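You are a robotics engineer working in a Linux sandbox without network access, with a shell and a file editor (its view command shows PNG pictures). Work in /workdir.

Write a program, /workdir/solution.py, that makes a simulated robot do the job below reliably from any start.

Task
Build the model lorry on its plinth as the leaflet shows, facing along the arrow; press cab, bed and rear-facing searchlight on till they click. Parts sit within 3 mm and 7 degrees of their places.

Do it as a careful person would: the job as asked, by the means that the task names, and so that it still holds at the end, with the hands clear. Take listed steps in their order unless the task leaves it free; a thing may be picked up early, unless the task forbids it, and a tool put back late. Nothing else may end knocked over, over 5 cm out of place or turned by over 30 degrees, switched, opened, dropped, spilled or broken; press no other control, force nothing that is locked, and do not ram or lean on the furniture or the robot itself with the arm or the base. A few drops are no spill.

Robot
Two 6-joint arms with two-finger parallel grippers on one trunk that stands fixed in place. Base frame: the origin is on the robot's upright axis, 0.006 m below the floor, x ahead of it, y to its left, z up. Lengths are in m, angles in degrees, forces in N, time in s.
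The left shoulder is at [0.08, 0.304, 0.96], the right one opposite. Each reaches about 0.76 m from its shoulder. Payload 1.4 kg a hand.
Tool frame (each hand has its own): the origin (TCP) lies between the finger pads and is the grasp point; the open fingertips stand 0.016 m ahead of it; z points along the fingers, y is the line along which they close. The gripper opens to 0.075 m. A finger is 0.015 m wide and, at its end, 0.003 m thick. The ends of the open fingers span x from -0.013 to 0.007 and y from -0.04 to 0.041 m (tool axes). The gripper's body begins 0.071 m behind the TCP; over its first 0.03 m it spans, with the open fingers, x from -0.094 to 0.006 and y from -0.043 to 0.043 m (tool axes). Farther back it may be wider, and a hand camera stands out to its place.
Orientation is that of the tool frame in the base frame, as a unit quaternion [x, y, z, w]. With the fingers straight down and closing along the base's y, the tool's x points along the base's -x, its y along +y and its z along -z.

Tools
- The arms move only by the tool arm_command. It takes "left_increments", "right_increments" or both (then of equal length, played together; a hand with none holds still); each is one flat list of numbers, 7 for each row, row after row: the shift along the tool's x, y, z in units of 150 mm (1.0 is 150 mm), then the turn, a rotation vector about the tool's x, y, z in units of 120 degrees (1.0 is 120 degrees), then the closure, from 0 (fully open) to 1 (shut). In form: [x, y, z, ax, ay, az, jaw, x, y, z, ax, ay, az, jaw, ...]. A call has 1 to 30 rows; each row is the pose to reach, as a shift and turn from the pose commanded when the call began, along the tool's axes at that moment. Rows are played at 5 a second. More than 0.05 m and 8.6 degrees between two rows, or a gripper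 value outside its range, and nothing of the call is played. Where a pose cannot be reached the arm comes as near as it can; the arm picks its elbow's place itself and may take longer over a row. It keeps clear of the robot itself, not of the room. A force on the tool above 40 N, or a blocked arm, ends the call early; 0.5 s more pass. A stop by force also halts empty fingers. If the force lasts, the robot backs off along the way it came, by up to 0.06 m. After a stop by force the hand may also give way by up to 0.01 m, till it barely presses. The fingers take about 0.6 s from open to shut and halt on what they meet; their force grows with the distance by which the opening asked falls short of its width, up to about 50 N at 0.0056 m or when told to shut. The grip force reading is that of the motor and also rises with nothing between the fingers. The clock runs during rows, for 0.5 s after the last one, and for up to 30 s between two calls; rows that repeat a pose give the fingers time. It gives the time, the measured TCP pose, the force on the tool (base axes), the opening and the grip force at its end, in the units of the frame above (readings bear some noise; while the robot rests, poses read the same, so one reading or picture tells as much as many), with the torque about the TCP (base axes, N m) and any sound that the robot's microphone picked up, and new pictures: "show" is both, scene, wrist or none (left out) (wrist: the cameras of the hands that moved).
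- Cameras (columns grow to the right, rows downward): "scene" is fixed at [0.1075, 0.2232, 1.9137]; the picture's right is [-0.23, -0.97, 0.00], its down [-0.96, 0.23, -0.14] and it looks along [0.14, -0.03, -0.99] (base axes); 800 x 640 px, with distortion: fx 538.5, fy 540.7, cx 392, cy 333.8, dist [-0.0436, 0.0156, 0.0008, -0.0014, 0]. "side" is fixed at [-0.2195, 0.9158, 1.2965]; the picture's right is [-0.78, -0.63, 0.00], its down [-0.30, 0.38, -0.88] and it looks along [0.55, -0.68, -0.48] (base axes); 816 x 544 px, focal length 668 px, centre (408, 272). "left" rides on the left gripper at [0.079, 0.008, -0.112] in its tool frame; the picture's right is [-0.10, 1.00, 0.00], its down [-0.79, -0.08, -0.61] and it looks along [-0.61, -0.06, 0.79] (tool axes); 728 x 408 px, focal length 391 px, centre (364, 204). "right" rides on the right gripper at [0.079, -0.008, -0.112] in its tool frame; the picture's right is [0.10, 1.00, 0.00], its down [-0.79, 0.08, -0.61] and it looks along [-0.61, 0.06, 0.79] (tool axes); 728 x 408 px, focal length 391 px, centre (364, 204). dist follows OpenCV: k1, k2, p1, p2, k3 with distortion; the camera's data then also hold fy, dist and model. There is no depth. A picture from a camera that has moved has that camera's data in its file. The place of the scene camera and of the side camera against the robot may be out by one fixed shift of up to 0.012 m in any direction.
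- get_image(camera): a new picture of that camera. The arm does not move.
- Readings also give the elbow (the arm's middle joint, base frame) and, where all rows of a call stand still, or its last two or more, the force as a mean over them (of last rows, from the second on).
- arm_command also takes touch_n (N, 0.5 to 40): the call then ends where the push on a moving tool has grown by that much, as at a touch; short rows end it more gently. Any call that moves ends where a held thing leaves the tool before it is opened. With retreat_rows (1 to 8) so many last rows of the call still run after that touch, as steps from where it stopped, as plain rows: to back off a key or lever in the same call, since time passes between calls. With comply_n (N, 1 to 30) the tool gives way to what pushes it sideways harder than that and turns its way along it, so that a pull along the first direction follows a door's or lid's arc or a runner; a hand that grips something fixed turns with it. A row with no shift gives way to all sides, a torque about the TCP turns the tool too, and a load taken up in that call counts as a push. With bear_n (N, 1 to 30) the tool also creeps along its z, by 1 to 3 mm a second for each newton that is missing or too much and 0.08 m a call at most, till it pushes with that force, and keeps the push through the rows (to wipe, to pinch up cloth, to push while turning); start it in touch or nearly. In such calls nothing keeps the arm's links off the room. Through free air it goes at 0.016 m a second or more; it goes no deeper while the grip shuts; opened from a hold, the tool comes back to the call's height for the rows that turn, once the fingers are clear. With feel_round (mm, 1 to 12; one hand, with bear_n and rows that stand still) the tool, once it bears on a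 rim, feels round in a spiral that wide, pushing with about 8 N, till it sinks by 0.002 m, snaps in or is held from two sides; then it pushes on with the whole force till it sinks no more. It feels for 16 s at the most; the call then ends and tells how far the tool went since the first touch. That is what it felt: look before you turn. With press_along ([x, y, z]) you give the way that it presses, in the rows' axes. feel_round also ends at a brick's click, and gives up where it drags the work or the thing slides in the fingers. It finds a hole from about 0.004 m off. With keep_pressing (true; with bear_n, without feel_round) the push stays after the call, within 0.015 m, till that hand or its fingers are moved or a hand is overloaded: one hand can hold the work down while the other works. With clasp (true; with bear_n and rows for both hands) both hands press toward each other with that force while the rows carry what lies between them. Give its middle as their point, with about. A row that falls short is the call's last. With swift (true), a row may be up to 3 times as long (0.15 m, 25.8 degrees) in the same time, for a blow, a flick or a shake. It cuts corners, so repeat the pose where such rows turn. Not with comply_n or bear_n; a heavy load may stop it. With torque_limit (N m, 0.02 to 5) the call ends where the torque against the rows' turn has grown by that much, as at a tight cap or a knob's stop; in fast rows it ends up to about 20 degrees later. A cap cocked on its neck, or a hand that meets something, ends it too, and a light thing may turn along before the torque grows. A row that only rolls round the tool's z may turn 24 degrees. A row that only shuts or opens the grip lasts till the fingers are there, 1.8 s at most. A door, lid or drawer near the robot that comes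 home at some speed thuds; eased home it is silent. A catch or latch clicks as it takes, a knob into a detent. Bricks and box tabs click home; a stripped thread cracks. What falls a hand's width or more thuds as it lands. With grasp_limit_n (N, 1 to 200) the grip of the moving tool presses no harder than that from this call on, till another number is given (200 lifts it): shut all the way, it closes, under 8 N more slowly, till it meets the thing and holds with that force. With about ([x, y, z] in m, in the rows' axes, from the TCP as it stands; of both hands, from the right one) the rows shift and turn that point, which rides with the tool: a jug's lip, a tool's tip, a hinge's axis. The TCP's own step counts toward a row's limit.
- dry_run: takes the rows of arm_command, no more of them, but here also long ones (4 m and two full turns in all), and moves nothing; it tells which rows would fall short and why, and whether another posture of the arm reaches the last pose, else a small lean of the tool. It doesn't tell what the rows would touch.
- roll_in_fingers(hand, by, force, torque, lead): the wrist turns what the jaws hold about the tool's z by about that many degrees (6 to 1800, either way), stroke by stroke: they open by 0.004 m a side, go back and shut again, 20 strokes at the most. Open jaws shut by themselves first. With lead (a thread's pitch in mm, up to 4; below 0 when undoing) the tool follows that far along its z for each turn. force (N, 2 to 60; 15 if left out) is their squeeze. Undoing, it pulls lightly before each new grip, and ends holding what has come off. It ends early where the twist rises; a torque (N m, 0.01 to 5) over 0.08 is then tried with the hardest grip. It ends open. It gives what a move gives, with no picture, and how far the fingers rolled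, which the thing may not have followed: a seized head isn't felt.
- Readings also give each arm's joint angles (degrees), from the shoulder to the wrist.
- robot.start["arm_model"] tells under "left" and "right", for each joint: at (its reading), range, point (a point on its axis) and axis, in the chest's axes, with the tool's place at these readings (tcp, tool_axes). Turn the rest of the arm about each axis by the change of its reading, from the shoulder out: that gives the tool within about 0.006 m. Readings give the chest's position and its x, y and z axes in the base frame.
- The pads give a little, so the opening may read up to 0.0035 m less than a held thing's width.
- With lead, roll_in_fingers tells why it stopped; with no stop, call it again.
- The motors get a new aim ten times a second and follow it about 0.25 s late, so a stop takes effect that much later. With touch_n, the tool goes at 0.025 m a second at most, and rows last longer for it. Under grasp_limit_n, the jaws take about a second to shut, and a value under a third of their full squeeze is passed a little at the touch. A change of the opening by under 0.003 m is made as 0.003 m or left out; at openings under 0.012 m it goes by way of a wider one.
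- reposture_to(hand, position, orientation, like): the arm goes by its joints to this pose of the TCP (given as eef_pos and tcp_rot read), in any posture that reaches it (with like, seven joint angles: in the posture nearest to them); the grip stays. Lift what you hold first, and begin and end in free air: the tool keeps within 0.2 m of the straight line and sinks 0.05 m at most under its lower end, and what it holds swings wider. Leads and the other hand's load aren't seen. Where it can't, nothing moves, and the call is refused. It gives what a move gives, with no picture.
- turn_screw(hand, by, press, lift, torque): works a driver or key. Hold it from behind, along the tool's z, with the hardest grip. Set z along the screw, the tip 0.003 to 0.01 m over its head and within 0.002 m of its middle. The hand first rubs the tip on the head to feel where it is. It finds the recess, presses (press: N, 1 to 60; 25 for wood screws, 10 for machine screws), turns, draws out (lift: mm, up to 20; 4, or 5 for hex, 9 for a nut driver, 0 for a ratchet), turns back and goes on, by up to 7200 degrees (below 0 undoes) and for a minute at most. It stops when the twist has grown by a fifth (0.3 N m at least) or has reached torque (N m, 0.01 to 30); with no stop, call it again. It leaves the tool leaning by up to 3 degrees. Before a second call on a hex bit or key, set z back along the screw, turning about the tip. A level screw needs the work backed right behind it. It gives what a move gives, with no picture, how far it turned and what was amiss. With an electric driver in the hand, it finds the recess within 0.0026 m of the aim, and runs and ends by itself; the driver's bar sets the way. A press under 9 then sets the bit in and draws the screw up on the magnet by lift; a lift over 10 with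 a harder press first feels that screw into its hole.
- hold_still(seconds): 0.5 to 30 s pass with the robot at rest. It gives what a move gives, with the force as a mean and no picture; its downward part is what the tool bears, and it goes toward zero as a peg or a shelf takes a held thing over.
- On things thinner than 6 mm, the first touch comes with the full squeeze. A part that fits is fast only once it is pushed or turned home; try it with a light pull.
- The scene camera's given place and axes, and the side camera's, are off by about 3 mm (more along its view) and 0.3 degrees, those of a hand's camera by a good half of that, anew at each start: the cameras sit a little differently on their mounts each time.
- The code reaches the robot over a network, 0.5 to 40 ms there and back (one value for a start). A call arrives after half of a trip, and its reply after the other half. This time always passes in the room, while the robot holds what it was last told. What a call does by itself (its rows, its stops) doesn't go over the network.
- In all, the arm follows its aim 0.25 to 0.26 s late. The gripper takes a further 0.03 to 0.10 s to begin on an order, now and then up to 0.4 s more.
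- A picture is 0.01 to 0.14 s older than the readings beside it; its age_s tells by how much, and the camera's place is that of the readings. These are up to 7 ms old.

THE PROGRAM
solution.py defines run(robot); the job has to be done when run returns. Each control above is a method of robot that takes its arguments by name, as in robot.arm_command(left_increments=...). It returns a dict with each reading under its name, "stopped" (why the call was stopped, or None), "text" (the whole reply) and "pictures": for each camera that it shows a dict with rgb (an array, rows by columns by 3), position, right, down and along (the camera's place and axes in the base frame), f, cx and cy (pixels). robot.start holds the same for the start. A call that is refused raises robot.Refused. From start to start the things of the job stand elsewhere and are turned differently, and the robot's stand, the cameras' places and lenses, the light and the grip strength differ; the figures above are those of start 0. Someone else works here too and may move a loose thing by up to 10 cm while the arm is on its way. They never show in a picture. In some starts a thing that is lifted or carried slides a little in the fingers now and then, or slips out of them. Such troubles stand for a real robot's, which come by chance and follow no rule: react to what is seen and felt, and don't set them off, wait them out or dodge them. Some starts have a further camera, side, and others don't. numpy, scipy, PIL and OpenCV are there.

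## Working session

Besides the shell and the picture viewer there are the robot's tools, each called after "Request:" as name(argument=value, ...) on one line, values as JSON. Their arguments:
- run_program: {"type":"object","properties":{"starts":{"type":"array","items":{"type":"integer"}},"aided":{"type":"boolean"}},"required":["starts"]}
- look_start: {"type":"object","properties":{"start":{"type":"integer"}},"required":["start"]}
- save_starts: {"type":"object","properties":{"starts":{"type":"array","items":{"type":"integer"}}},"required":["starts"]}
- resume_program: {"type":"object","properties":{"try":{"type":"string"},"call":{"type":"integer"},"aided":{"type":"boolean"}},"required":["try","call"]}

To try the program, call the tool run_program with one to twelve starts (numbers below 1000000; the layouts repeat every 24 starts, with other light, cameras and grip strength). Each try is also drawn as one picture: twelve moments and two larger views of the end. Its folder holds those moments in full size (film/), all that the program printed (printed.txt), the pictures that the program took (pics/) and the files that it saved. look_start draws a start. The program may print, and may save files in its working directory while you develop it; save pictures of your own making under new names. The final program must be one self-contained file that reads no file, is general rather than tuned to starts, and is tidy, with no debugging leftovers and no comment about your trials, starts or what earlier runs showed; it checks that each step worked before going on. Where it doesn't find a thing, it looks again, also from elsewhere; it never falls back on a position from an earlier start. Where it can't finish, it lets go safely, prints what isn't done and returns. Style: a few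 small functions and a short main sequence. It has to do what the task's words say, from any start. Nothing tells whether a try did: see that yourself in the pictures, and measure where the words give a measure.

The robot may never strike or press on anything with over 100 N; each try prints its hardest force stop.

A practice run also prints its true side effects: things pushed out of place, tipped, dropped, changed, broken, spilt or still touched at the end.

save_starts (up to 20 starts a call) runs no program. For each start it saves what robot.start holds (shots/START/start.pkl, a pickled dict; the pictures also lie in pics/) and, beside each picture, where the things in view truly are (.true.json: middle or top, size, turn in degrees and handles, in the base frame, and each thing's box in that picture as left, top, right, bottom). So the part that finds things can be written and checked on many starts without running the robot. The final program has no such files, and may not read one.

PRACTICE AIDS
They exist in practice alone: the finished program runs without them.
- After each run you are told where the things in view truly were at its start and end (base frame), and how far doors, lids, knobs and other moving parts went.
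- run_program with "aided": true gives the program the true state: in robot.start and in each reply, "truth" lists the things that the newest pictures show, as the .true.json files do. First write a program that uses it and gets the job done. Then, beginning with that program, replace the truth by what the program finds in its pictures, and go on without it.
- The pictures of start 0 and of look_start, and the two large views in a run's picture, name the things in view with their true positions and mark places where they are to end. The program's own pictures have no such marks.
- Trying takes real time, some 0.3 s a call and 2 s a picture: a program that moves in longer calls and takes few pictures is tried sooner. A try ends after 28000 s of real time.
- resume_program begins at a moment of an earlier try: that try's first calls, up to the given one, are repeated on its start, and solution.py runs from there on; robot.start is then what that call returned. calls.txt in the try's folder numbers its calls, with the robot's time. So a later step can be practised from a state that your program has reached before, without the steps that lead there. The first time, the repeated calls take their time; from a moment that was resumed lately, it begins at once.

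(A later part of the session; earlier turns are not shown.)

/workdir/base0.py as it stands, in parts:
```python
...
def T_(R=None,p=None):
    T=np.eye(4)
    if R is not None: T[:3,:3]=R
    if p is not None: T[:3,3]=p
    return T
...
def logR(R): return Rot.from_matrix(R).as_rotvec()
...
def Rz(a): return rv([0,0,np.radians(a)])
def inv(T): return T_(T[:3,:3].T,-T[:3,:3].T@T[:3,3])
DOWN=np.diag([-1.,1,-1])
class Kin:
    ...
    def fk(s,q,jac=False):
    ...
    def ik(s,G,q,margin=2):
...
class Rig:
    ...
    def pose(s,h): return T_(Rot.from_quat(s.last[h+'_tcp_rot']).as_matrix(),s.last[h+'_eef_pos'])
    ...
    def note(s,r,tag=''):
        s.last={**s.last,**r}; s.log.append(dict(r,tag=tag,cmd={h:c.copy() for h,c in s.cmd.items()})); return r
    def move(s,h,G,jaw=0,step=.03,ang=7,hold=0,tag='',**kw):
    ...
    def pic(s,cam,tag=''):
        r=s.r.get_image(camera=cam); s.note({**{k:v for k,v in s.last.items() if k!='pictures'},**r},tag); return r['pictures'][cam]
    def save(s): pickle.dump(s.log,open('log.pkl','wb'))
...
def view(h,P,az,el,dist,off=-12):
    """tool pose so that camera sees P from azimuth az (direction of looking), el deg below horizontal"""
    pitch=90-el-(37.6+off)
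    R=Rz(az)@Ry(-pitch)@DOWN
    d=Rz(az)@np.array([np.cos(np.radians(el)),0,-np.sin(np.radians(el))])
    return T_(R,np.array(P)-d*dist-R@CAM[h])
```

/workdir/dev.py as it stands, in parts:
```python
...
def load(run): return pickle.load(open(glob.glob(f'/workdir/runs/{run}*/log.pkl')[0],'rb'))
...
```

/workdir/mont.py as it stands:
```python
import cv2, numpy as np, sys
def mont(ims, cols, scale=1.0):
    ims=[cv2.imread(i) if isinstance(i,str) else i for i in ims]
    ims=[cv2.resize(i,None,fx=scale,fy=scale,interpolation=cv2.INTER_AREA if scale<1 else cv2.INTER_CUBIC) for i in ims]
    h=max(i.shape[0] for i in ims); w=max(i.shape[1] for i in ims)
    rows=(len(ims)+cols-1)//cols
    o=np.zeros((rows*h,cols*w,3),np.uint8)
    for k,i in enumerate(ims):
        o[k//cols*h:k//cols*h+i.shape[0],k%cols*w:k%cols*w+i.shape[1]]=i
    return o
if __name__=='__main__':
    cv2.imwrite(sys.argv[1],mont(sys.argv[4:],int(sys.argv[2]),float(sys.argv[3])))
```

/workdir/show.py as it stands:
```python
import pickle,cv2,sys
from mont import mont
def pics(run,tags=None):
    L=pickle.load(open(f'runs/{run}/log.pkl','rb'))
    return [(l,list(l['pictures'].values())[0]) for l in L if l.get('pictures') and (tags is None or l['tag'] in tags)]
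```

```bash
cd /workdir; python3 - <<'E'
from base0 import *
s=pickle.load(open('shots/0/start.pkl','rb'))
L=pickle.load(open('runs/004_start0/log.pkl','rb'))
np.set_printoptions(precision=2,suppress=True,linewidth=170)
for h in ('left','right'):
    k=Kin(s,h);E=[]
    for l in L:
        T=k.fk(np.radians(l[h+'_joint angles'])[[0,1,3,4,5,6]])
        E.append(np.r_[(T[:3,3]-l[h+'_eef_pos'])*1000,np.degrees(logR(T[:3,:3]@Rot.from_quat(l[h+'_tcp_rot']).as_matrix().T))])
    print(np.mean(E,0),np.std(E,0))
    C=[]
    for l in L:
        if h in l.get('pictures',{}):
            p=l['pictures'][h]; T=T_(Rot.from_quat(l[h+'_tcp_rot']).as_matrix(),l[h+'_eef_pos'])
            D=inv(T)@T_(np.array([p['right'],p['down'],p['along']]).T,p['position']); C.append(np.r_[D[:3,3]*1000,np.degrees(logR(D[:3,:3]))])
    print(np.mean(C,0),np.std(C,0))
print([l['arm_model']['left']['at'] for l in L[:12:4]])
E
cat > ex3.py <<'E'
def run(robot):
    g=Rig(robot)
    tr=robot.start['truth']; zt=tr[0]['foot_top_z'][0]
    sid={.3056:1,.3318:2,.3672:9,.3141:16}[robot.start['left_eef_pos'][0]]
    t0=time.time()
    def get(n,i=0):
        t=[t for t in g.last.get('truth',[]) if t['name']==n] or [t for t in tr if t['name']==n]
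        return np.array(t[i]['centre'])
    def jmove(h,q,**kw):
        k=g.kin[h]; q0=k.ik(g.cmd[h],g.q(h),0)[0]; A=k.fk(q0);B=k.fk(q)
        M=k.fk((q0+q)/2); M[2,3]=max(M[2,3],zt+.11)
        g.move(h,M); return g.move(h,B,hold=1,**kw)
    def tour(h,name,tag,views,off=-15):
        for az,el,dist in views:
            P=get(name) if isinstance(name,str) else name
            G=view(h,P,az,el,dist,off=off if el>30 else -19)
            q,e=g.kin[h].ik(G,g.q(h))
            tip=G[:3,3]+G[:3,2]*.016
            if e>.002 or tip[2]<zt+.062 or (G[0,3]>.57 and G[1,3]>-.2): print('skip',tag,az,el,round(e,3),round(tip[2]-zt,3)); continue
            jmove(h,q)
            g.pic(h,tag)
    V=[(-100,50,.2),(-85,22,.2),(-45,45,.2),(-10,22,.2),(0,70,.2),(45,45,.2),(60,22,.2),(90,80,.2),(110,45,.2)]
    if sid==2:
        for n,t in [('lorry bonnet','bonnet'),('searchlight','light'),('model radiator','rad'),('slotted block','block')]:
            V=V[::-1]; tour('right',n,t,V if t!='block' else [(a,e,d+.03) for a,e,d in V])
        tour('right','lorry bed','bed',[(70,18,.23),(20,18,.23),(110,18,.23)])
        tour('right','lorry cab','cab',[(30,18,.21),(-20,18,.21),(-60,25,.21)])
        tour('left','spare wheel','spare',V[::2])
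        tour('left','lorry chassis','chassis',[(a,18,.23) for a in (-90,-50,50,95)])
    if sid==9:
        g.move('right',T_(DOWN,[.25,-.5,.95]))
        tour('left','lorry chassis','chassis',[(a,15,.22) for a in (-20,0,20)])
        # gripper views
        G=T_(Rz(-60)@DOWN,[.36,.06,.92])
        for az in (-150,-110,-70,-20,25,65):
          G=T_(Rz(az)@DOWN,[.36,.06,.9]); q,e=g.kin['left'].ik(G,g.q('left'))
          jmove('left',q)
          H=view('right',[.36,.06,.96],70,5,.33,off=-12); q,e=g.kin['right'].ik(H,g.q('right')); print(e)
          if az==-150: jmove('right',q)
          g.pic('right','grip')
          if az in (-110,-20):
              g.move('left',g.cmd['left'],jaw=1,hold=3); g.pic('right','grip')
        for j in (0,.25,.5,.75,1):
            g.move('left',g.cmd['left'],jaw=j,hold=3); g.pic('left','jaw'); print(j,g.last['left_finger_gap'],g.last['left_grip_force'])
    if sid==1:
        g.move('left',T_(DOWN,[.25,.5,.95])); g.pic('scene','scene')
        rng=np.random.default_rng(0)
        for h,a0 in (('right',35),('left',-35)):
            W=[(a0+a,rng.uniform(35,75),rng.uniform(.2,.3)) for a in list(range(-110,111,20))+list(range(100,-101,-25))]
            tour(h,np.array([.41,-.03,.75]),'plinth',W)
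            jmove(h,g.kin[h].ik(T_(DOWN,[.25,.5 if h=='left' else -.5,.95]),g.q(h))[0])
    if sid==16:
        h='right';k=g.kin[h]
        q0=k.ik(T_(DOWN,[.42,-.15,.86]),g.q(h))[0]; jmove(h,q0)
        for d in [0,0,3,3,2.5,2,1.5,1,.5,0,-.2,-.4,-.6,-.8,-1,-1.2,-1.4,-1.6,-1.8,-2,-2,-3,-3,0,1,1.2,1.4,1.6,1.8,2,2.2]:
            g.move(h,k.fk(q0+np.radians(d)),tag='fr'); print(d,np.degrees(g.q(h)-q0).round(2),g.last['right_wrist_force'],g.last['time'])
        for t in (1,3,10):
            g.note(robot.hold_still(seconds=t)); print('hold',np.degrees(g.q(h)-q0).round(2),g.last['right_wrist_force'])
    print('took',time.time()-t0)
    g.save()
E
cat base0.py ex3.py > solution.py
```

```text
[-0.26  0.05 -0.17 -0.04  0.02  0.02] [0.2  0.17 0.17 0.06 0.04 0.06]
[  79.61    7.86 -111.72  -28.45  -31.36   91.75] [0.18 0.15 0.17 0.05 0.07 0.05]
[-0.12 -0.01 -0.1  -0.04  0.01 -0.01] [0.18 0.16 0.18 0.03 0.05 0.06]
[  78.71   -7.76 -112.96  -30.56  -27.71   81.08] [0.15 0.26 0.12 0.07 0.05 0.05]
Traceback (most recent call last):
  File "<stdin>", line 17, in <module>
KeyError: 'arm_model'
```

Request:
run_program(starts=[1,2,9,16], aided=true)

```text
start 1: the program ran to its end; ended at 104 s after 117 calls; force stops 0; side effects: none; picture: runs/005_start1/film.png
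truly, at the start (base frame, m): wheel axle middle [0.405, 0.188, 0.758], turned -84.0 degrees; wheel axle middle [0.484, 0.314, 0.758], turned 82.0 degrees; wheel axle middle [0.494, 0.439, 0.758], turned -153.0 degrees; lorry chassis middle [0.24, 0.326, 0.755], turned -75.0 degrees; model radiator middle [0.216, -0.036, 0.757], turned 108.0 degrees; lorry bonnet middle [0.32, -0.06, 0.755], turned -103.0 degrees; spare wheel middle [0.512, 0.053, 0.744], turned 174.0 degrees; side board middle [0.517, -0.289, 0.759], turned -89.0 degrees; side board middle [0.553, -0.289, 0.759], turned -89.0 degrees; tail board middle [0.589, -0.288, 0.759], turned -89.0 degrees; lorry cab middle [0.39, -0.296, 0.761], turned -6.0 degrees; lorry bed middle [0.258, -0.234, 0.762], turned 69.0 degrees; searchlight middle [0.417, -0.396, 0.755], turned -76.0 degrees; slotted block middle [0.553, -0.289, 0.746], turned -89.0 degrees
truly, at the end (base frame, m): wheel axle middle [0.405, 0.188, 0.758], turned -84.0 degrees; wheel axle middle [0.484, 0.314, 0.758], turned 82.0 degrees; wheel axle middle [0.494, 0.439, 0.758], turned -153.0 degrees; lorry chassis middle [0.24, 0.326, 0.755], turned -75.0 degrees; model radiator middle [0.216, -0.036, 0.757], turned 108.0 degrees; lorry bonnet middle [0.32, -0.06, 0.755], turned -103.0 degrees; spare wheel middle [0.512, 0.053, 0.744], turned 174.0 degrees; side board middle [0.517, -0.289, 0.759], turned -89.0 degrees; side board middle [0.553, -0.289, 0.759], turned -89.0 degrees; tail board middle [0.589, -0.288, 0.759], turned -89.0 degrees; lorry cab middle [0.39, -0.296, 0.761], turned -6.0 degrees; lorry bed middle [0.258, -0.234, 0.762], turned 69.0 degrees; searchlight middle [0.417, -0.396, 0.755], turned -76.0 degrees; slotted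 block middle [0.553, -0.289, 0.746], turned -89.0 degrees
skip plinth -45 70.05936923242815 0.012 0.075
skip plinth 55 38.63012182476488 0.103 0.1
skip plinth 75 46.947845312756904 0.104 0.116
skip plinth 65 42.980617758728535 0.106 0.13
skip plinth -85 72.95774699751061 0.063 0.113
took 81.68561840057373

start 2: the program ran to its end; ended at 110 s after 108 calls; force stops 1, the hardest at 56 N; side effects: lorry cab is still touched; picture: runs/005_start2/film.png
truly, at the start (base frame, m): wheel axle middle [0.561, 0.189, 0.762], turned 67.0 degrees; wheel axle middle [0.48, 0.278, 0.761], turned -98.0 degrees; wheel axle middle [0.475, 0.385, 0.761], turned -166.0 degrees; lorry chassis middle [0.329, 0.327, 0.758], turned -84.0 degrees; model radiator middle [0.454, -0.306, 0.76], turned 28.0 degrees; lorry bonnet middle [0.37, -0.345, 0.758], turned -14.0 degrees; spare wheel middle [0.585, 0.279, 0.747], turned 75.0 degrees; side board middle [0.528, -0.265, 0.762], turned -75.0 degrees; side board middle [0.563, -0.256, 0.762], turned -75.0 degrees; tail board middle [0.597, -0.246, 0.762], turned -75.0 degrees; lorry cab middle [0.586, -0.449, 0.764], turned 123.0 degrees; lorry bed middle [0.359, -0.064, 0.765], turned 75.0 degrees; searchlight middle [0.341, -0.244, 0.758], turned 135.0 degrees; slotted block middle [0.563, -0.256, 0.749], turned -75.0 degrees
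truly, at the end (base frame, m): wheel axle middle [0.561, 0.189, 0.762], turned 67.0 degrees; wheel axle middle [0.48, 0.278, 0.761], turned -98.0 degrees; wheel axle middle [0.475, 0.385, 0.761], turned -166.0 degrees; lorry chassis middle [0.329, 0.327, 0.758], turned -84.0 degrees; model radiator middle [0.454, -0.306, 0.76], turned 28.0 degrees; lorry bonnet middle [0.372, -0.342, 0.758], turned -12.0 degrees; spare wheel middle [0.585, 0.279, 0.747], turned 75.0 degrees; side board middle [0.528, -0.265, 0.762], turned -75.0 degrees; side board middle [0.563, -0.256, 0.762], turned -75.0 degrees; tail board middle [0.597, -0.246, 0.762], turned -75.0 degrees; lorry cab middle [0.588, -0.45, 0.764], turned 122.0 degrees; lorry bed middle [0.359, -0.064, 0.765], turned 75.0 degrees; searchlight middle [0.341, -0.244, 0.758], turned 135.0 degrees; slotted block middle [0.563, -0.256, 0.749], turned -75.0 degrees; paint bottle middle [0.907, -0.443, 0.811], turned -86.0 degrees
skip bonnet 110 45 0.044 0.071
STOP  time: 15.8
left_eef_pos: [0.3319, 0.2119, 0.9901]
left_tcp_rot: [0.004, 1.0, -0.003, -0.002]
left_wrist_force: [-0.1, 0.2, 0.0]
left_torque: [-0.01, 0.02, 0.01]
left_finger_gap: 0.075
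left_grip_force: 0.0
left_joint angles: [15.4, 12.4, 0.0, 88.6, 79.1, 89.6, 14.9]
left_elbow: [0.134, 0.28, 1.2179]
right_eef_pos: [0.3176, -0.3296, 0.83]
right_tcp_rot: [0.061, 0.936, -0.035, 0.345]
right_wrist_force: [-3.5, -1.5, 4.8]
right_torque: [0.21, 1.02, 0.07]
right_finger_gap: 0.075
right_grip_force: 0.0
right_joint angles: [-4.8, -14.4, 0.0, 162.0, -8.1, 93.0, 1.5]
right_elbow: [0.015, -0.2959, 1.2158]
right joints allow a turn about the tool's z of: [110.0, -120.0]
chest position: [0.0001, -0.0001, 0.96]
chest axes: [[1.0, 0.0, 0.0], [0.0, 1.0, 0.0], [0.0, 0.0, 1.0]]
stops so far: 1, the hardest at 56 N
stopped in row 5 (right hand): the force on the tool passed its limit at 56 N (the readings are from after the stop) (hand on the robot's body); the commanded pose is now the measured one
skip light -100 50 0.002 0.073
skip light -85 22 0.06 0.07
skip rad 110 45 0.013 0.073
skip block -100 50 0.062 0.087
skip block -85 22 0.086 0.072
skip block 0 70 0.044 0.094
skip block 110 45 0.076 0.083
skip spare -100 50 0.015 0.062
skip spare -45 45 0.0 0.06
skip spare 0 70 0.046 0.063
skip spare 60 22 0.0 0.059
skip spare 110 45 0.038 0.06
skip chassis -90 18 0.099 0.076
skip chassis 95 18 0.078 0.076
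took 86.78136849403381

start 9: the program ran to its end; ended at 45 s after 44 calls; force stops 0; side effects: none; picture: runs/005_start9/film.png
truly, at the start (base frame, m): wheel axle middle [0.583, 0.246, 0.757], turned -160.0 degrees; wheel axle middle [0.391, 0.049, 0.757], turned -171.0 degrees; wheel axle middle [0.674, 0.378, 0.757], turned 7.0 degrees; lorry chassis middle [0.411, 0.404, 0.754], turned -92.0 degrees; model radiator middle [0.398, -0.055, 0.756], turned -119.0 degrees; lorry bonnet middle [0.301, -0.044, 0.754], turned -39.0 degrees; spare wheel middle [0.643, 0.09, 0.743], turned 30.0 degrees; side board middle [0.547, -0.321, 0.758], turned -71.0 degrees; side board middle [0.581, -0.309, 0.758], turned -71.0 degrees; tail board middle [0.615, -0.298, 0.758], turned -71.0 degrees; lorry cab middle [0.359, -0.372, 0.76], turned -82.0 degrees; lorry bed middle [0.346, -0.176, 0.761], turned 86.0 degrees; searchlight middle [0.494, -0.203, 0.755], turned -15.0 degrees; slotted block middle [0.581, -0.309, 0.745], turned -71.0 degrees
truly, at the end (base frame, m): wheel axle middle [0.583, 0.246, 0.757], turned -160.0 degrees; wheel axle middle [0.391, 0.049, 0.757], turned -171.0 degrees; wheel axle middle [0.674, 0.378, 0.757], turned 7.0 degrees; lorry chassis middle [0.411, 0.404, 0.754], turned -92.0 degrees; model radiator middle [0.398, -0.055, 0.756], turned -119.0 degrees; lorry bonnet middle [0.301, -0.044, 0.754], turned -39.0 degrees; spare wheel middle [0.643, 0.09, 0.743], turned 30.0 degrees; side board middle [0.547, -0.321, 0.758], turned -71.0 degrees; side board middle [0.581, -0.309, 0.758], turned -71.0 degrees; tail board middle [0.615, -0.298, 0.758], turned -71.0 degrees; lorry cab middle [0.359, -0.372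, 0.76], turned -82.0 degrees; lorry bed middle [0.346, -0.176, 0.761], turned 86.0 degrees; searchlight middle [0.494, -0.203, 0.755], turned -15.0 degrees; slotted block middle [0.581, -0.309, 0.745], turned -71.0 degrees
1.480700604697097e-06
1.5165265829002866e-06
1.5165265829002866e-06
1.5165265829002866e-06
1.5165265829002866e-06
1.5165265829002866e-06
0 0.0749 0.1
0.25 0.0562 0.0
0.5 0.0382 0.0
0.75 0.0191 0.1
1 0.0 40.8
took 35.57708978652954

start 16: the program ran to its end; ended at 43 s after 36 calls; force stops 0; side effects: none; picture: runs/005_start16/film.png
truly, at the start (base frame, m): wheel axle middle [0.57, 0.233, 0.753], turned 145.0 degrees; wheel axle middle [0.465, 0.222, 0.753], turned 23.0 degrees; wheel axle middle [0.604, 0.358, 0.753], turned 11.0 degrees; lorry chassis middle [0.334, 0.277, 0.749], turned -81.0 degrees; model radiator middle [0.536, -0.178, 0.752], turned 163.0 degrees; lorry bonnet middle [0.402, -0.159, 0.75], turned -92.0 degrees; spare wheel middle [0.367, 0.111, 0.739], turned 170.0 degrees; side board middle [0.534, -0.302, 0.754], turned -111.0 degrees; side board middle [0.568, -0.314, 0.754], turned -111.0 degrees; tail board middle [0.602, -0.327, 0.754], turned -111.0 degrees; lorry cab middle [0.379, -0.405, 0.756], turned -145.0 degrees; lorry bed middle [0.339, -0.003, 0.757], turned 22.0 degrees; searchlight middle [0.552, -0.428, 0.75], turned -132.0 degrees; slotted block middle [0.568, -0.314, 0.74], turned -111.0 degrees
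truly, at the end (base frame, m): wheel axle middle [0.57, 0.233, 0.753], turned 145.0 degrees; wheel axle middle [0.465, 0.222, 0.753], turned 23.0 degrees; wheel axle middle [0.604, 0.358, 0.753], turned 11.0 degrees; lorry chassis middle [0.334, 0.277, 0.749], turned -81.0 degrees; model radiator middle [0.536, -0.178, 0.752], turned 163.0 degrees; lorry bonnet middle [0.402, -0.159, 0.75], turned -92.0 degrees; spare wheel middle [0.367, 0.111, 0.739], turned 170.0 degrees; side board middle [0.534, -0.302, 0.754], turned -111.0 degrees; side board middle [0.568, -0.314, 0.754], turned -111.0 degrees; tail board middle [0.602, -0.327, 0.754], turned -111.0 degrees; lorry cab middle [0.379, -0.405, 0.756], turned -145.0 degrees; lorry bed middle [0.339, -0.003, 0.757], turned 22.0 degrees; searchlight middle [0.552, -0.428, 0.75], turned -132.0 degrees; slotted block middle [0.568, -0.314, 0.74], turned -111.0 degrees; leaflet middle [0.778, -0.05, 0.865], turned -84.0 degrees
0 [ 0.1  -1.15  1.06  0.41 -0.5  -0.17] [-6.5, -2.3, 0.1] 5.1
0 [ 0.1  -1.15  1.06  0.41 -0.5  -0.17] [-6.4, -2.6, -0.5] 5.8
3 [2.8  1.85 2.56 2.21 2.1  2.23] [-0.8, 0.1, 1.0] 6.7
3 [2.9  1.85 2.56 2.41 2.4  2.63] [0.0, 0.6, 2.4] 7.5
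2.5 [2.7  1.85 2.56 2.31 2.4  2.53] [-2.0, -0.3, 1.2] 8.2
2 [2.4  1.85 2.46 2.31 2.3  2.43] [-3.7, -0.2, -0.9] 9.0
1.5 [1.9  1.85 2.16 2.31 2.2  2.13] [-3.3, -0.3, -0.9] 9.7
1 [1.1  1.85 1.96 1.61 1.7  1.63] [-2.1, -1.4, -1.9] 10.5
0.5 [0.7  1.75 0.66 1.31 1.   1.03] [1.0, 0.8, -1.9] 11.2
0 [0.4  1.75 0.66 0.81 0.8  0.43] [0.7, 0.8, -2.2] 11.9
-0.2 [0.1  1.75 0.46 0.61 0.5  0.33] [0.8, 0.5, -2.1] 12.7
-0.4 [0.   1.55 0.06 0.51 0.2  0.03] [0.6, 0.2, -1.8] 13.4
-0.6 [-0.3   0.75  0.06 -0.19  0.1   0.03] [2.9, 1.9, -2.5] 14.1
-0.8 [-0.5   0.65 -0.54 -0.39  0.   -0.37] [1.7, 1.3, -1.2] 14.8
-1 [-1.    0.65 -0.54 -0.39 -0.6  -0.67] [1.4, 1.2, -2.5] 15.6
-1.2 [-1.    0.65 -0.74 -0.39 -0.7  -0.87] [0.2, 0.7, -2.8] 16.3
-1.4 [-1.    0.45 -0.84 -0.59 -0.7  -0.87] [0.6, 0.7, -2.8] 17.0
-1.6 [-1.3  -0.15 -0.84 -1.29 -0.9  -0.87] [2.9, 1.6, -1.6] 17.8
-1.8 [-1.5  -0.15 -1.14 -1.39 -1.1  -1.37] [0.1, 0.6, -2.0] 18.5
-2 [-1.9  -0.15 -1.24 -1.59 -1.5  -1.47] [0.5, 0.6, -2.5] 19.2
-2 [-1.9  -0.15 -1.24 -1.59 -1.6  -1.57] [0.6, 0.3, -2.3] 19.9
-3 [-2.8  -1.75 -1.84 -2.39 -2.1  -2.47] [0.1, 1.4, -2.1] 20.7
-3 [-2.8  -1.75 -1.84 -2.49 -2.3  -2.67] [-0.9, 0.5, -2.8] 21.4
0 [-0.3  -1.35 -0.24 -1.09 -0.8  -0.97] [0.0, -0.3, 1.8] 22.3
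1 [0.6  0.15 0.06 0.31 0.3  0.23] [0.0, 0.1, 1.3] 23.1
1.2 [0.8  0.15 0.96 0.71 0.9  0.83] [-1.8, -1.1, 1.0] 23.9
1.4 [1.   0.35 0.96 0.91 0.9  0.83] [-2.7, -1.3, 1.3] 24.6
1.6 [1.3  0.45 1.06 1.01 1.1  1.03] [0.5, -0.4, 1.5] 25.4
1.8 [1.4  0.45 1.66 1.31 1.2  1.43] [-1.9, -2.0, 1.1] 26.2
2 [1.7  0.55 1.66 1.41 1.4  1.53] [-1.3, -1.0, 2.0] 26.9
2.2 [1.9  0.95 1.76 1.51 1.8  1.73] [0.2, -0.7, 1.5] 27.6
hold [1.9  0.95 1.76 1.61 1.9  1.73] [-0.7, -1.5, 1.4]
hold [1.9  0.95 1.76 1.61 1.9  1.73] [-1.9, -1.7, 1.3]
hold [1.9  0.95 1.76 1.61 1.9  1.73] [0.0, -0.2, 2.2]
took 22.59499168395996
```

```bash
cd /workdir; cat runs/*start16/printed.txt; ls -l --time-style=full-iso runs/*/log.pkl runs/*/solution.py | cut -c30-
```

```text
0 [ 0.1  -1.15  1.06  0.41 -0.5  -0.17] [-6.5, -2.3, 0.1] 5.1
0 [ 0.1  -1.15  1.06  0.41 -0.5  -0.17] [-6.4, -2.6, -0.5] 5.8
3 [2.8  1.85 2.56 2.21 2.1  2.23] [-0.8, 0.1, 1.0] 6.7
3 [2.9  1.85 2.56 2.41 2.4  2.63] [0.0, 0.6, 2.4] 7.5
2.5 [2.7  1.85 2.56 2.31 2.4  2.53] [-2.0, -0.3, 1.2] 8.2
2 [2.4  1.85 2.46 2.31 2.3  2.43] [-3.7, -0.2, -0.9] 9.0
1.5 [1.9  1.85 2.16 2.31 2.2  2.13] [-3.3, -0.3, -0.9] 9.7
1 [1.1  1.85 1.96 1.61 1.7  1.63] [-2.1, -1.4, -1.9] 10.5
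0.5 [0.7  1.75 0.66 1.31 1.   1.03] [1.0, 0.8, -1.9] 11.2
0 [0.4  1.75 0.66 0.81 0.8  0.43] [0.7, 0.8, -2.2] 11.9
-0.2 [0.1  1.75 0.46 0.61 0.5  0.33] [0.8, 0.5, -2.1] 12.7
-0.4 [0.   1.55 0.06 0.51 0.2  0.03] [0.6, 0.2, -1.8] 13.4
-0.6 [-0.3   0.75  0.06 -0.19  0.1   0.03] [2.9, 1.9, -2.5] 14.1
-0.8 [-0.5   0.65 -0.54 -0.39  0.   -0.37] [1.7, 1.3, -1.2] 14.8
-1 [-1.    0.65 -0.54 -0.39 -0.6  -0.67] [1.4, 1.2, -2.5] 15.6
-1.2 [-1.    0.65 -0.74 -0.39 -0.7  -0.87] [0.2, 0.7, -2.8] 16.3
-1.4 [-1.    0.45 -0.84 -0.59 -0.7  -0.87] [0.6, 0.7, -2.8] 17.0
-1.6 [-1.3  -0.15 -0.84 -1.29 -0.9  -0.87] [2.9, 1.6, -1.6] 17.8
-1.8 [-1.5  -0.15 -1.14 -1.39 -1.1  -1.37] [0.1, 0.6, -2.0] 18.5
-2 [-1.9  -0.15 -1.24 -1.59 -1.5  -1.47] [0.5, 0.6, -2.5] 19.2
-2 [-1.9  -0.15 -1.24 -1.59 -1.6  -1.57] [0.6, 0.3, -2.3] 19.9
-3 [-2.8  -1.75 -1.84 -2.39 -2.1  -2.47] [0.1, 1.4, -2.1] 20.7
-3 [-2.8  -1.75 -1.84 -2.49 -2.3  -2.67] [-0.9, 0.5, -2.8] 21.4
0 [-0.3  -1.35 -0.24 -1.09 -0.8  -0.97] [0.0, -0.3, 1.8] 22.3
1 [0.6  0.15 0.06 0.31 0.3  0.23] [0.0, 0.1, 1.3] 23.1
1.2 [0.8  0.15 0.96 0.71 0.9  0.83] [-1.8, -1.1, 1.0] 23.9
1.4 [1.   0.35 0.96 0.91 0.9  0.83] [-2.7, -1.3, 1.3] 24.6
1.6 [1.3  0.45 1.06 1.01 1.1  1.03] [0.5, -0.4, 1.5] 25.4
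1.8 [1.4  0.45 1.66 1.31 1.2  1.43] [-1.9, -2.0, 1.1] 26.2
2 [1.7  0.55 1.66 1.41 1.4  1.53] [-1.3, -1.0, 2.0] 26.9
2.2 [1.9  0.95 1.76 1.51 1.8  1.73] [0.2, -0.7, 1.5] 27.6
hold [1.9  0.95 1.76 1.61 1.9  1.73] [-0.7, -1.5, 1.4]
hold [1.9  0.95 1.76 1.61 1.9  1.73] [-1.9, -1.7, 1.3]
hold [1.9  0.95 1.76 1.61 1.9  1.73] [0.0, -0.2, 2.2]
took 22.59499168395996
3482 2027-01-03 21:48:36.690862516 +0000 runs/003_start0/log.pkl
4429 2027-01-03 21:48:23.295913219 +0000 runs/003_start0/solution.py
0290 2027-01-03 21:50:40.174867725 +0000 runs/004_start0/log.pkl
5022 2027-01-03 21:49:23.966290874 +0000 runs/004_start0/solution.py
7003 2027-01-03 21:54:53.914878427 +0000 runs/005_start1/log.pkl
7085 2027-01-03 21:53:31.219320973 +0000 runs/005_start1/solution.py
6412 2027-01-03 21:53:55.677690427 +0000 runs/005_start16/log.pkl
7085 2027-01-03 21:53:32.278102250 +0000 runs/005_start16/solution.py
6094 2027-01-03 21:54:57.694878586 +0000 runs/005_start2/log.pkl
7085 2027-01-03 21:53:29.957030160 +0000 runs/005_start2/solution.py
6002 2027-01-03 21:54:08.210876499 +0000 runs/005_start9/log.pkl
7085 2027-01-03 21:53:31.668470894 +0000 runs/005_start9/solution.py
```

```bash
cd /workdir; cat > ex4.py <<'E'
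def fineq(g,h):
    k=g.kin[h]; q0=g.q(h); T,J,P=k.fk(q0,True); M=g.pose(h)
    Je=np.zeros((3,6)); Je[:,:2]=np.cross(J[3:,:2].T,P[2]-P[:2]).T
    A=np.vstack([np.eye(6)/np.radians(.03),J[:3]/7e-5,J[3:]/np.radians(.04),Je/5e-5])
    b=np.r_[np.zeros(6),(M[:3,3]-T[:3,3])/7e-5,logR(M[:3,:3]@T[:3,:3].T)/np.radians(.04),(np.array(g.last[h+'_elbow'])-P[2])/5e-5]
    return q0+np.linalg.lstsq(A,b,rcond=None)[0]
def play(g,h,qs,**kw):
    rows=[]
    for q in qs:
        T=g.kin[h].fk(q); D=inv(g.cmd[h])@T; rows+=list(D[:3,3]/.15)+list(np.degrees(logR(D[:3,:3]))/120)+[0]
    r=g.r.arm_command(**{h+'_increments':[float(x) for x in rows]},**kw); g.cmd[h]=T; g.last=r
    if r['stopped']: print(r['stopped'])
def run(robot):
    g=Rig(robot); h='right'; k=g.kin[h]
    sid={.3056:1,.3318:2,.3672:9,.3141:16}[robot.start['left_eef_pos'][0]]
    g.move('left',T_(DOWN,[.25,.5,.95]))
    q0=k.ik(T_(DOWN,[.42,-.15,.88]),g.q(h))[0]; g.move(h,k.fk(q0))
    rng=np.random.default_rng(sid); out=[]
    S=np.radians([.4,1.9,1.15,.95,.85,.7])
    for mode in ('step','pulse','pulse2','back'):
      for i in range(70):
        q=fineq(g,h); s=np.where(rng.normal(size=6)*.01>q-q0,1,-1)
        prev=k.ik(g.cmd[h],q,0)[0]-q
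        if mode=='step': A=s*(S+np.radians(rng.uniform(-.4,1,6))); qs=[q+A,q+A]
        if mode=='pulse': A=s*(S*rng.uniform(1,1.7,6)+np.radians(rng.uniform(0,.4,6))); qs=[q,q+A,q]
        if mode=='pulse2': A=s*(S*rng.uniform(1.1,1.9,6)+np.radians(rng.uniform(0,.3,6))); qs=[q,q+A,q-s*S*.5,q]
        if mode=='back': A=s*(S*.6+np.radians(rng.uniform(0,.4,6))); B=A-s*(1.2*S+np.radians(1.2)); qs=[q+B,q+B,q+(A+B)/2,q+A,q+A]
        try: play(g,h,qs)
        except robot.Refused as e: print(e); continue
        out.append((mode,prev,A,fineq(g,h)-q,q,g.last[h+'_wrist_force']+g.last[h+'_torque'],qs[-1]-fineq(g,h),g.last['time']))
    pickle.dump(out,open('fr.pkl','wb'))
E
cat base0.py ex4.py > solution.py; python3 - <<'E'
from show import *
P=pics('005_start9',['grip'])
cv2.imwrite('v/a.png',mont([p['rgb'][::-1,::-1,::-1][130:,200:530] for l,p in P],4,1.4))
P=pics('005_start9',['chassis'])+pics('005_start2',['chassis'])[:1]
cv2.imwrite('v/b.png',mont([(255*(p['rgb'][::-1,::-1,::-1][260:,80:650]/255)**.6).astype('uint8') for l,p in P[1:3]],1,2.8))
E
```

```text
(no output)
```

Request:
run_program(starts=[9,16])

```text
start 9: the program ran to its end; ended at 320 s after 282 calls; force stops 0; side effects: none; picture: runs/006_start9/film.png
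truly, at the start (base frame, m): wheel axle middle [0.583, 0.246, 0.757], turned -160.0 degrees; wheel axle middle [0.391, 0.049, 0.757], turned -171.0 degrees; wheel axle middle [0.674, 0.378, 0.757], turned 7.0 degrees; lorry chassis middle [0.411, 0.404, 0.754], turned -92.0 degrees; model radiator middle [0.398, -0.055, 0.756], turned -119.0 degrees; lorry bonnet middle [0.301, -0.044, 0.754], turned -39.0 degrees; spare wheel middle [0.643, 0.09, 0.743], turned 30.0 degrees; side board middle [0.547, -0.321, 0.758], turned -71.0 degrees; side board middle [0.581, -0.309, 0.758], turned -71.0 degrees; tail board middle [0.615, -0.298, 0.758], turned -71.0 degrees; lorry cab middle [0.359, -0.372, 0.76], turned -82.0 degrees; lorry bed middle [0.346, -0.176, 0.761], turned 86.0 degrees; searchlight middle [0.494, -0.203, 0.755], turned -15.0 degrees; slotted block middle [0.581, -0.309, 0.745], turned -71.0 degrees
truly, at the end (base frame, m): wheel axle middle [0.583, 0.246, 0.757], turned -160.0 degrees; wheel axle middle [0.391, 0.049, 0.757], turned -171.0 degrees; wheel axle middle [0.674, 0.378, 0.757], turned 7.0 degrees; lorry chassis middle [0.411, 0.404, 0.754], turned -92.0 degrees; model radiator middle [0.398, -0.055, 0.756], turned -119.0 degrees; lorry bonnet middle [0.301, -0.044, 0.754], turned -39.0 degrees; spare wheel middle [0.643, 0.09, 0.743], turned 30.0 degrees; side board middle [0.547, -0.321, 0.758], turned -71.0 degrees; side board middle [0.581, -0.309, 0.758], turned -71.0 degrees; tail board middle [0.615, -0.298, 0.758], turned -71.0 degrees; lorry cab middle [0.359, -0.372, 0.76], turned -82.0 degrees; lorry bed middle [0.346, -0.176, 0.761], turned 86.0 degrees; searchlight middle [0.494, -0.203, 0.755], turned -15.0 degrees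; slotted block middle [0.581, -0.309, 0.745], turned -71.0 degrees; leaflet middle [0.814, -0.032, 0.869], turned -93.0 degrees
row 3 steps farther than a row can; nothing moved
row 3 steps farther than a row can; nothing moved
row 3 steps farther than a row can; nothing moved
row 3 steps farther than a row can; nothing moved
row 3 steps farther than a row can; nothing moved
row 3 steps farther than a row can; nothing moved
row 3 steps farther than a row can; nothing moved
row 3 steps farther than a row can; nothing moved
row 3 steps farther than a row can; nothing moved
row 3 steps farther than a row can; nothing moved
row 3 steps farther than a row can; nothing moved
row 1 steps farther than a row can; nothing moved
row 1 steps farther than a row can; nothing moved
row 1 steps farther than a row can; nothing moved
row 1 steps farther than a row can; nothing moved
row 1 steps farther than a row can; nothing moved
row 1 steps farther than a row can; nothing moved
row 1 steps farther than a row can; nothing moved

start 16: the program ran to its end; ended at 320 s after 282 calls; force stops 0; side effects: none; picture: runs/006_start16/film.png
truly, at the start (base frame, m): wheel axle middle [0.57, 0.233, 0.753], turned 145.0 degrees; wheel axle middle [0.465, 0.222, 0.753], turned 23.0 degrees; wheel axle middle [0.604, 0.358, 0.753], turned 11.0 degrees; lorry chassis middle [0.334, 0.277, 0.749], turned -81.0 degrees; model radiator middle [0.536, -0.178, 0.752], turned 163.0 degrees; lorry bonnet middle [0.402, -0.159, 0.75], turned -92.0 degrees; spare wheel middle [0.367, 0.111, 0.739], turned 170.0 degrees; side board middle [0.534, -0.302, 0.754], turned -111.0 degrees; side board middle [0.568, -0.314, 0.754], turned -111.0 degrees; tail board middle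 [0.602, -0.327, 0.754], turned -111.0 degrees; lorry cab middle [0.379, -0.405, 0.756], turned -145.0 degrees; lorry bed middle [0.339, -0.003, 0.757], turned 22.0 degrees; searchlight middle [0.552, -0.428, 0.75], turned -132.0 degrees; slotted block middle [0.568, -0.314, 0.74], turned -111.0 degrees
truly, at the end (base frame, m): wheel axle middle [0.57, 0.233, 0.753], turned 145.0 degrees; wheel axle middle [0.465, 0.222, 0.753], turned 23.0 degrees; wheel axle middle [0.604, 0.358, 0.753], turned 11.0 degrees; lorry chassis middle [0.334, 0.277, 0.749], turned -81.0 degrees; model radiator middle [0.536, -0.178, 0.752], turned 163.0 degrees; lorry bonnet middle [0.402, -0.163, 0.75], turned -86.0 degrees; spare wheel middle [0.367, 0.111, 0.739], turned 170.0 degrees; side board middle [0.534, -0.302, 0.754], turned -111.0 degrees; side board middle [0.568, -0.314, 0.754], turned -111.0 degrees; tail board middle [0.602, -0.327, 0.754], turned -111.0 degrees; lorry cab middle [0.379, -0.405, 0.756], turned -145.0 degrees; lorry bed middle [0.339, -0.003, 0.757], turned 22.0 degrees; searchlight middle [0.552, -0.428, 0.75], turned -132.0 degrees; slotted block middle [0.568, -0.314, 0.74], turned -111.0 degrees; leaflet middle [0.778, -0.05, 0.865], turned -84.0 degrees
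row 3 steps farther than a row can; nothing moved
row 3 steps farther than a row can; nothing moved
row 3 steps farther than a row can; nothing moved
row 3 steps farther than a row can; nothing moved
row 3 steps farther than a row can; nothing moved
row 3 steps farther than a row can; nothing moved
row 3 steps farther than a row can; nothing moved
row 3 steps farther than a row can; nothing moved
row 3 steps farther than a row can; nothing moved
row 3 steps farther than a row can; nothing moved
row 3 steps farther than a row can; nothing moved
row 3 steps farther than a row can; nothing moved
row 3 steps farther than a row can; nothing moved
row 3 steps farther than a row can; nothing moved
row 3 steps farther than a row can; nothing moved
row 1 steps farther than a row can; nothing moved
row 1 steps farther than a row can; nothing moved
row 1 steps farther than a row can; nothing moved
row 1 steps farther than a row can; nothing moved
row 1 steps farther than a row can; nothing moved
row 1 steps farther than a row can; nothing moved
row 1 steps farther than a row can; nothing moved
row 1 steps farther than a row can; nothing moved
row 1 steps farther than a row can; nothing moved
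```

View /workdir/v/a.png

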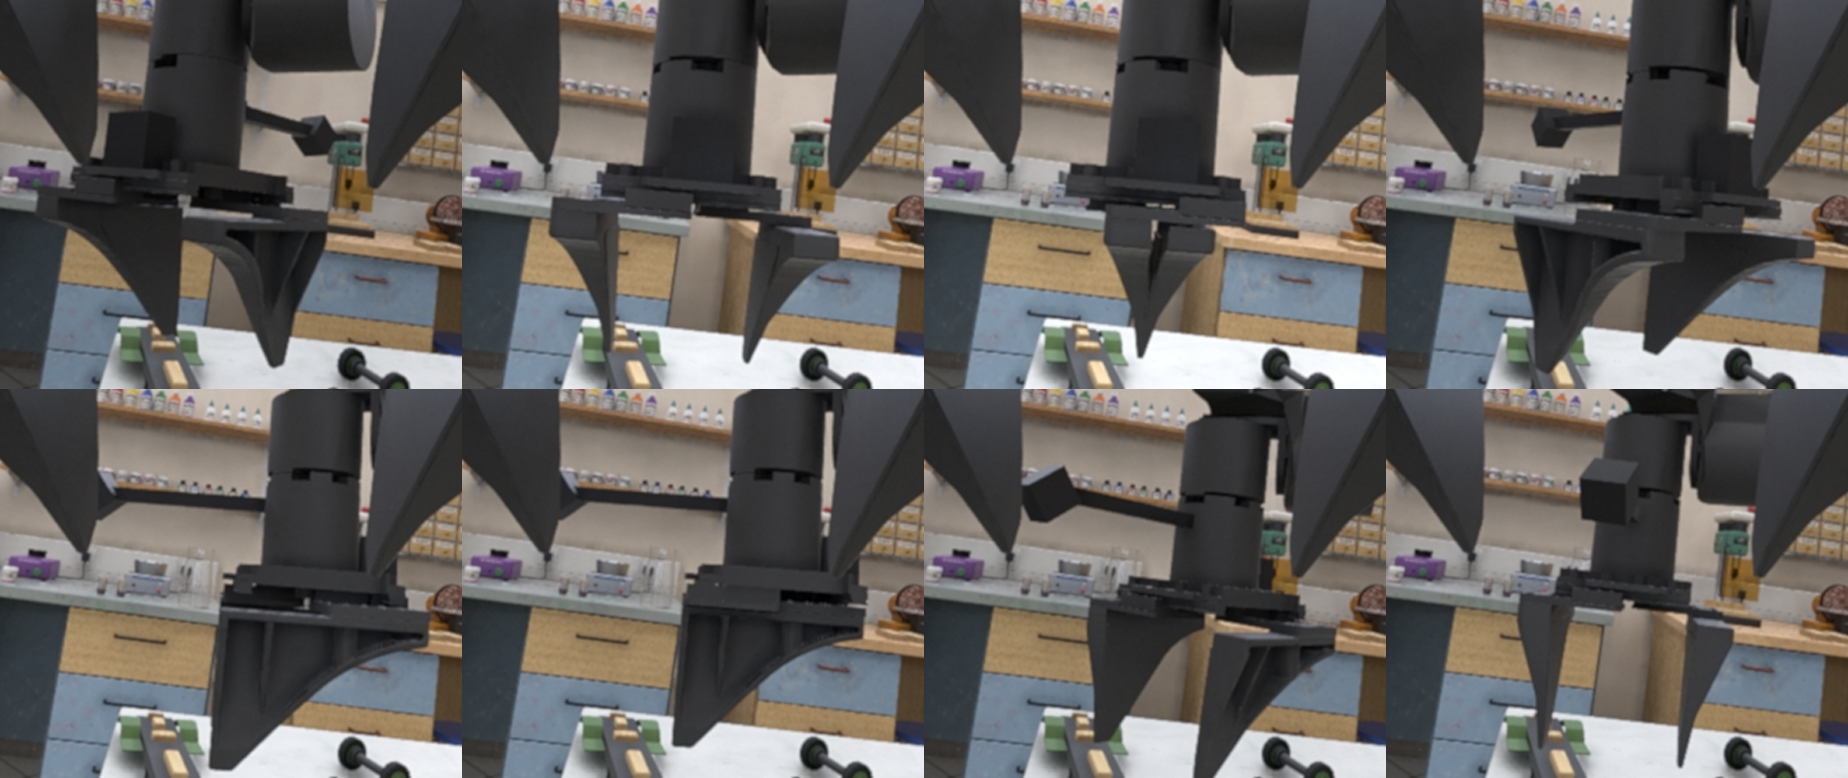

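View /workdir/v/b.png

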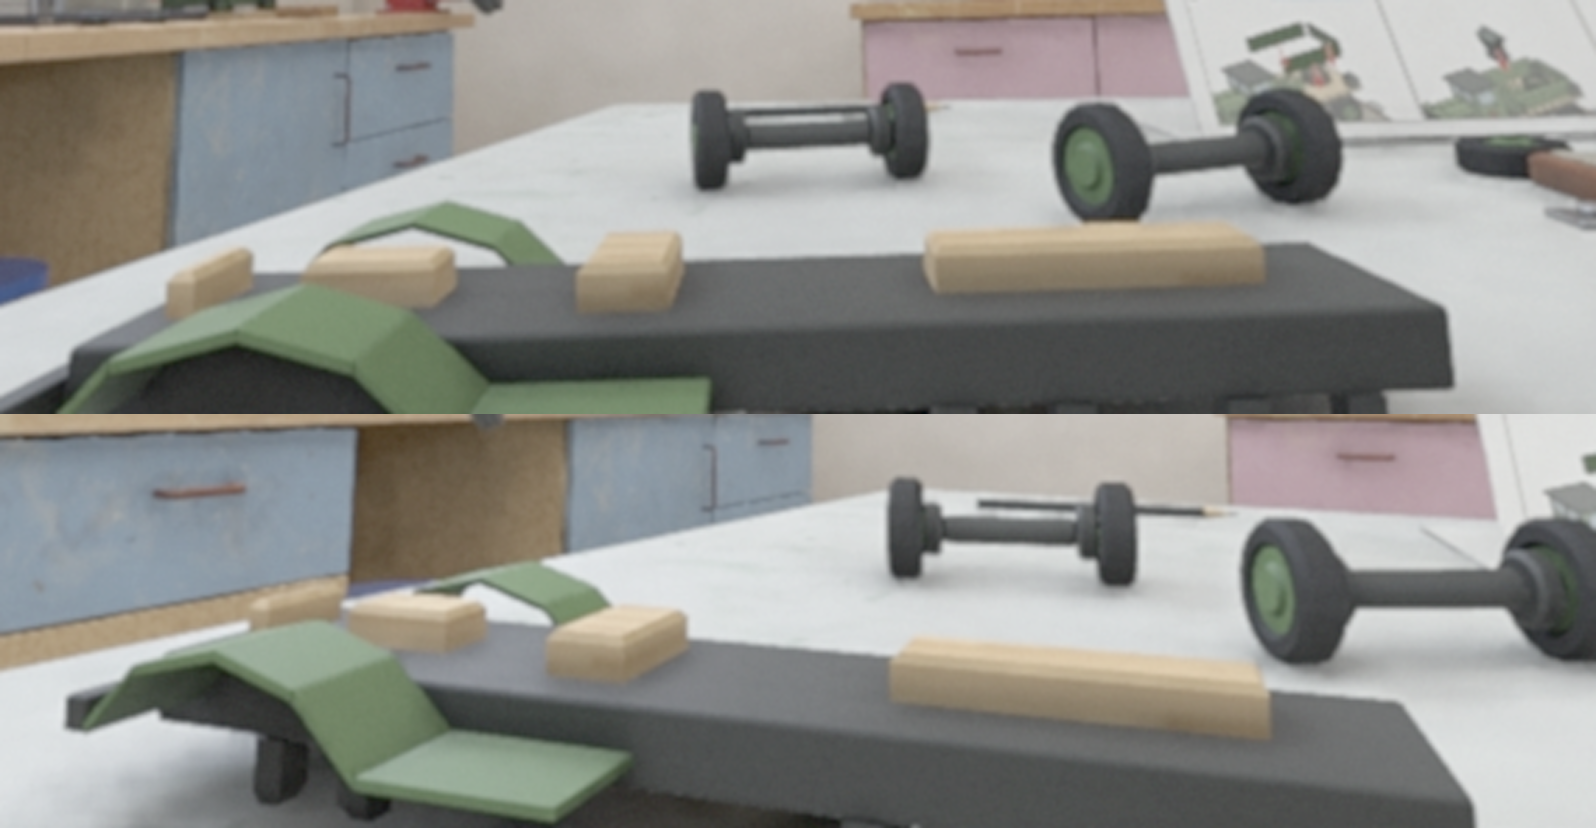

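```bash
cd /workdir; cat > plot.py <<'E'
import cv2,numpy as np
COL=[(200,0,0),(0,0,220),(0,150,0),(160,0,160),(0,140,200),(90,90,90)]
def scatter(series,title='',w=300,h=220,xl=None,yl=None,line=False):
    im=np.full((h,w,3),255,np.uint8)
    xs=np.concatenate([s[0] for s in series]);ys=np.concatenate([s[1] for s in series])
    xl=xl or (xs.min(),xs.max()+1e-9); yl=yl or (ys.min(),ys.max()+1e-9)
    f=lambda x,y:(int(30+(x-xl[0])/(xl[1]-xl[0])*(w-40)),int(h-18-(y-yl[0])/(yl[1]-yl[0])*(h-34)))
    def ticks(l):
        s=10**np.floor(np.log10((l[1]-l[0])/2)); s*=[k for k in (1,2,5,10) if (l[1]-l[0])/s/k<8][0]
        return np.arange(np.ceil(l[0]/s),np.floor(l[1]/s)+1)*s
    for t in ticks(xl): cv2.line(im,f(t,yl[0]),f(t,yl[1]),(225,)*3); cv2.putText(im,'%.3g'%t,(f(t,0)[0]-10,h-4),0,.35,(0,0,0))
    for t in ticks(yl): cv2.line(im,f(xl[0],t),f(xl[1],t),(225,)*3); cv2.putText(im,'%.3g'%t,(0,f(0,t)[1]+4),0,.35,(0,0,0))
    for (x,y),c in zip(series,COL*5):
        P=[f(a,b) for a,b in zip(x,y)]
        for p in P: cv2.circle(im,p,2,c,-1)
        if line: cv2.polylines(im,[np.array(P)],False,c)
    cv2.putText(im,title,(35,12),0,.45,(0,0,0)); return im
E
python3 - <<'E'
from plot import *; from mont import mont; import pickle
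from base0 import Kin
D=[pickle.load(open(f'runs/006_start{s}/fr.pkl','rb')) for s in (9,16)]
ims=[]
for m in ('step','pulse','pulse2','back'):
  for j in range(6):
    S=[]
    for d in D:
        A=np.degrees([o[2][j] for o in d if o[0]==m]);M=np.degrees([o[3][j] for o in d if o[0]==m])
        S+=[(A[A>0],M[A>0]),(-A[A<0],-M[A<0])]
    ims.append(scatter(S,f'{m} J{j+1}'))
cv2.imwrite('v/a.png',mont(ims,6))
for s,d in zip((9,16),D):
    k=Kin(pickle.load(open(f'shots/{s}/start.pkl','rb')),'right')
    tau=np.array([k.fk(o[4],True)[1].T@np.array(o[5]) for o in d]); e=np.array([o[6] for o in d])
    print([np.polyfit(e[:,j],tau[:,j],1).round(2) for j in range(6)])
E
```

```text
[array([-27.65,  -0.04]), array([-6.08,  0.13]), array([-65.61,  -0.42]), array([ 5.71, -0.2 ]), array([-4.42,  0.01]), array([-4.52,  0.01])]
[array([-16.46,  -0.05]), array([2.44, 0.15]), array([-86.22,  -0.16]), array([40.43, -0.11]), array([-2.09,  0.01]), array([-7.6, -0. ])]
```

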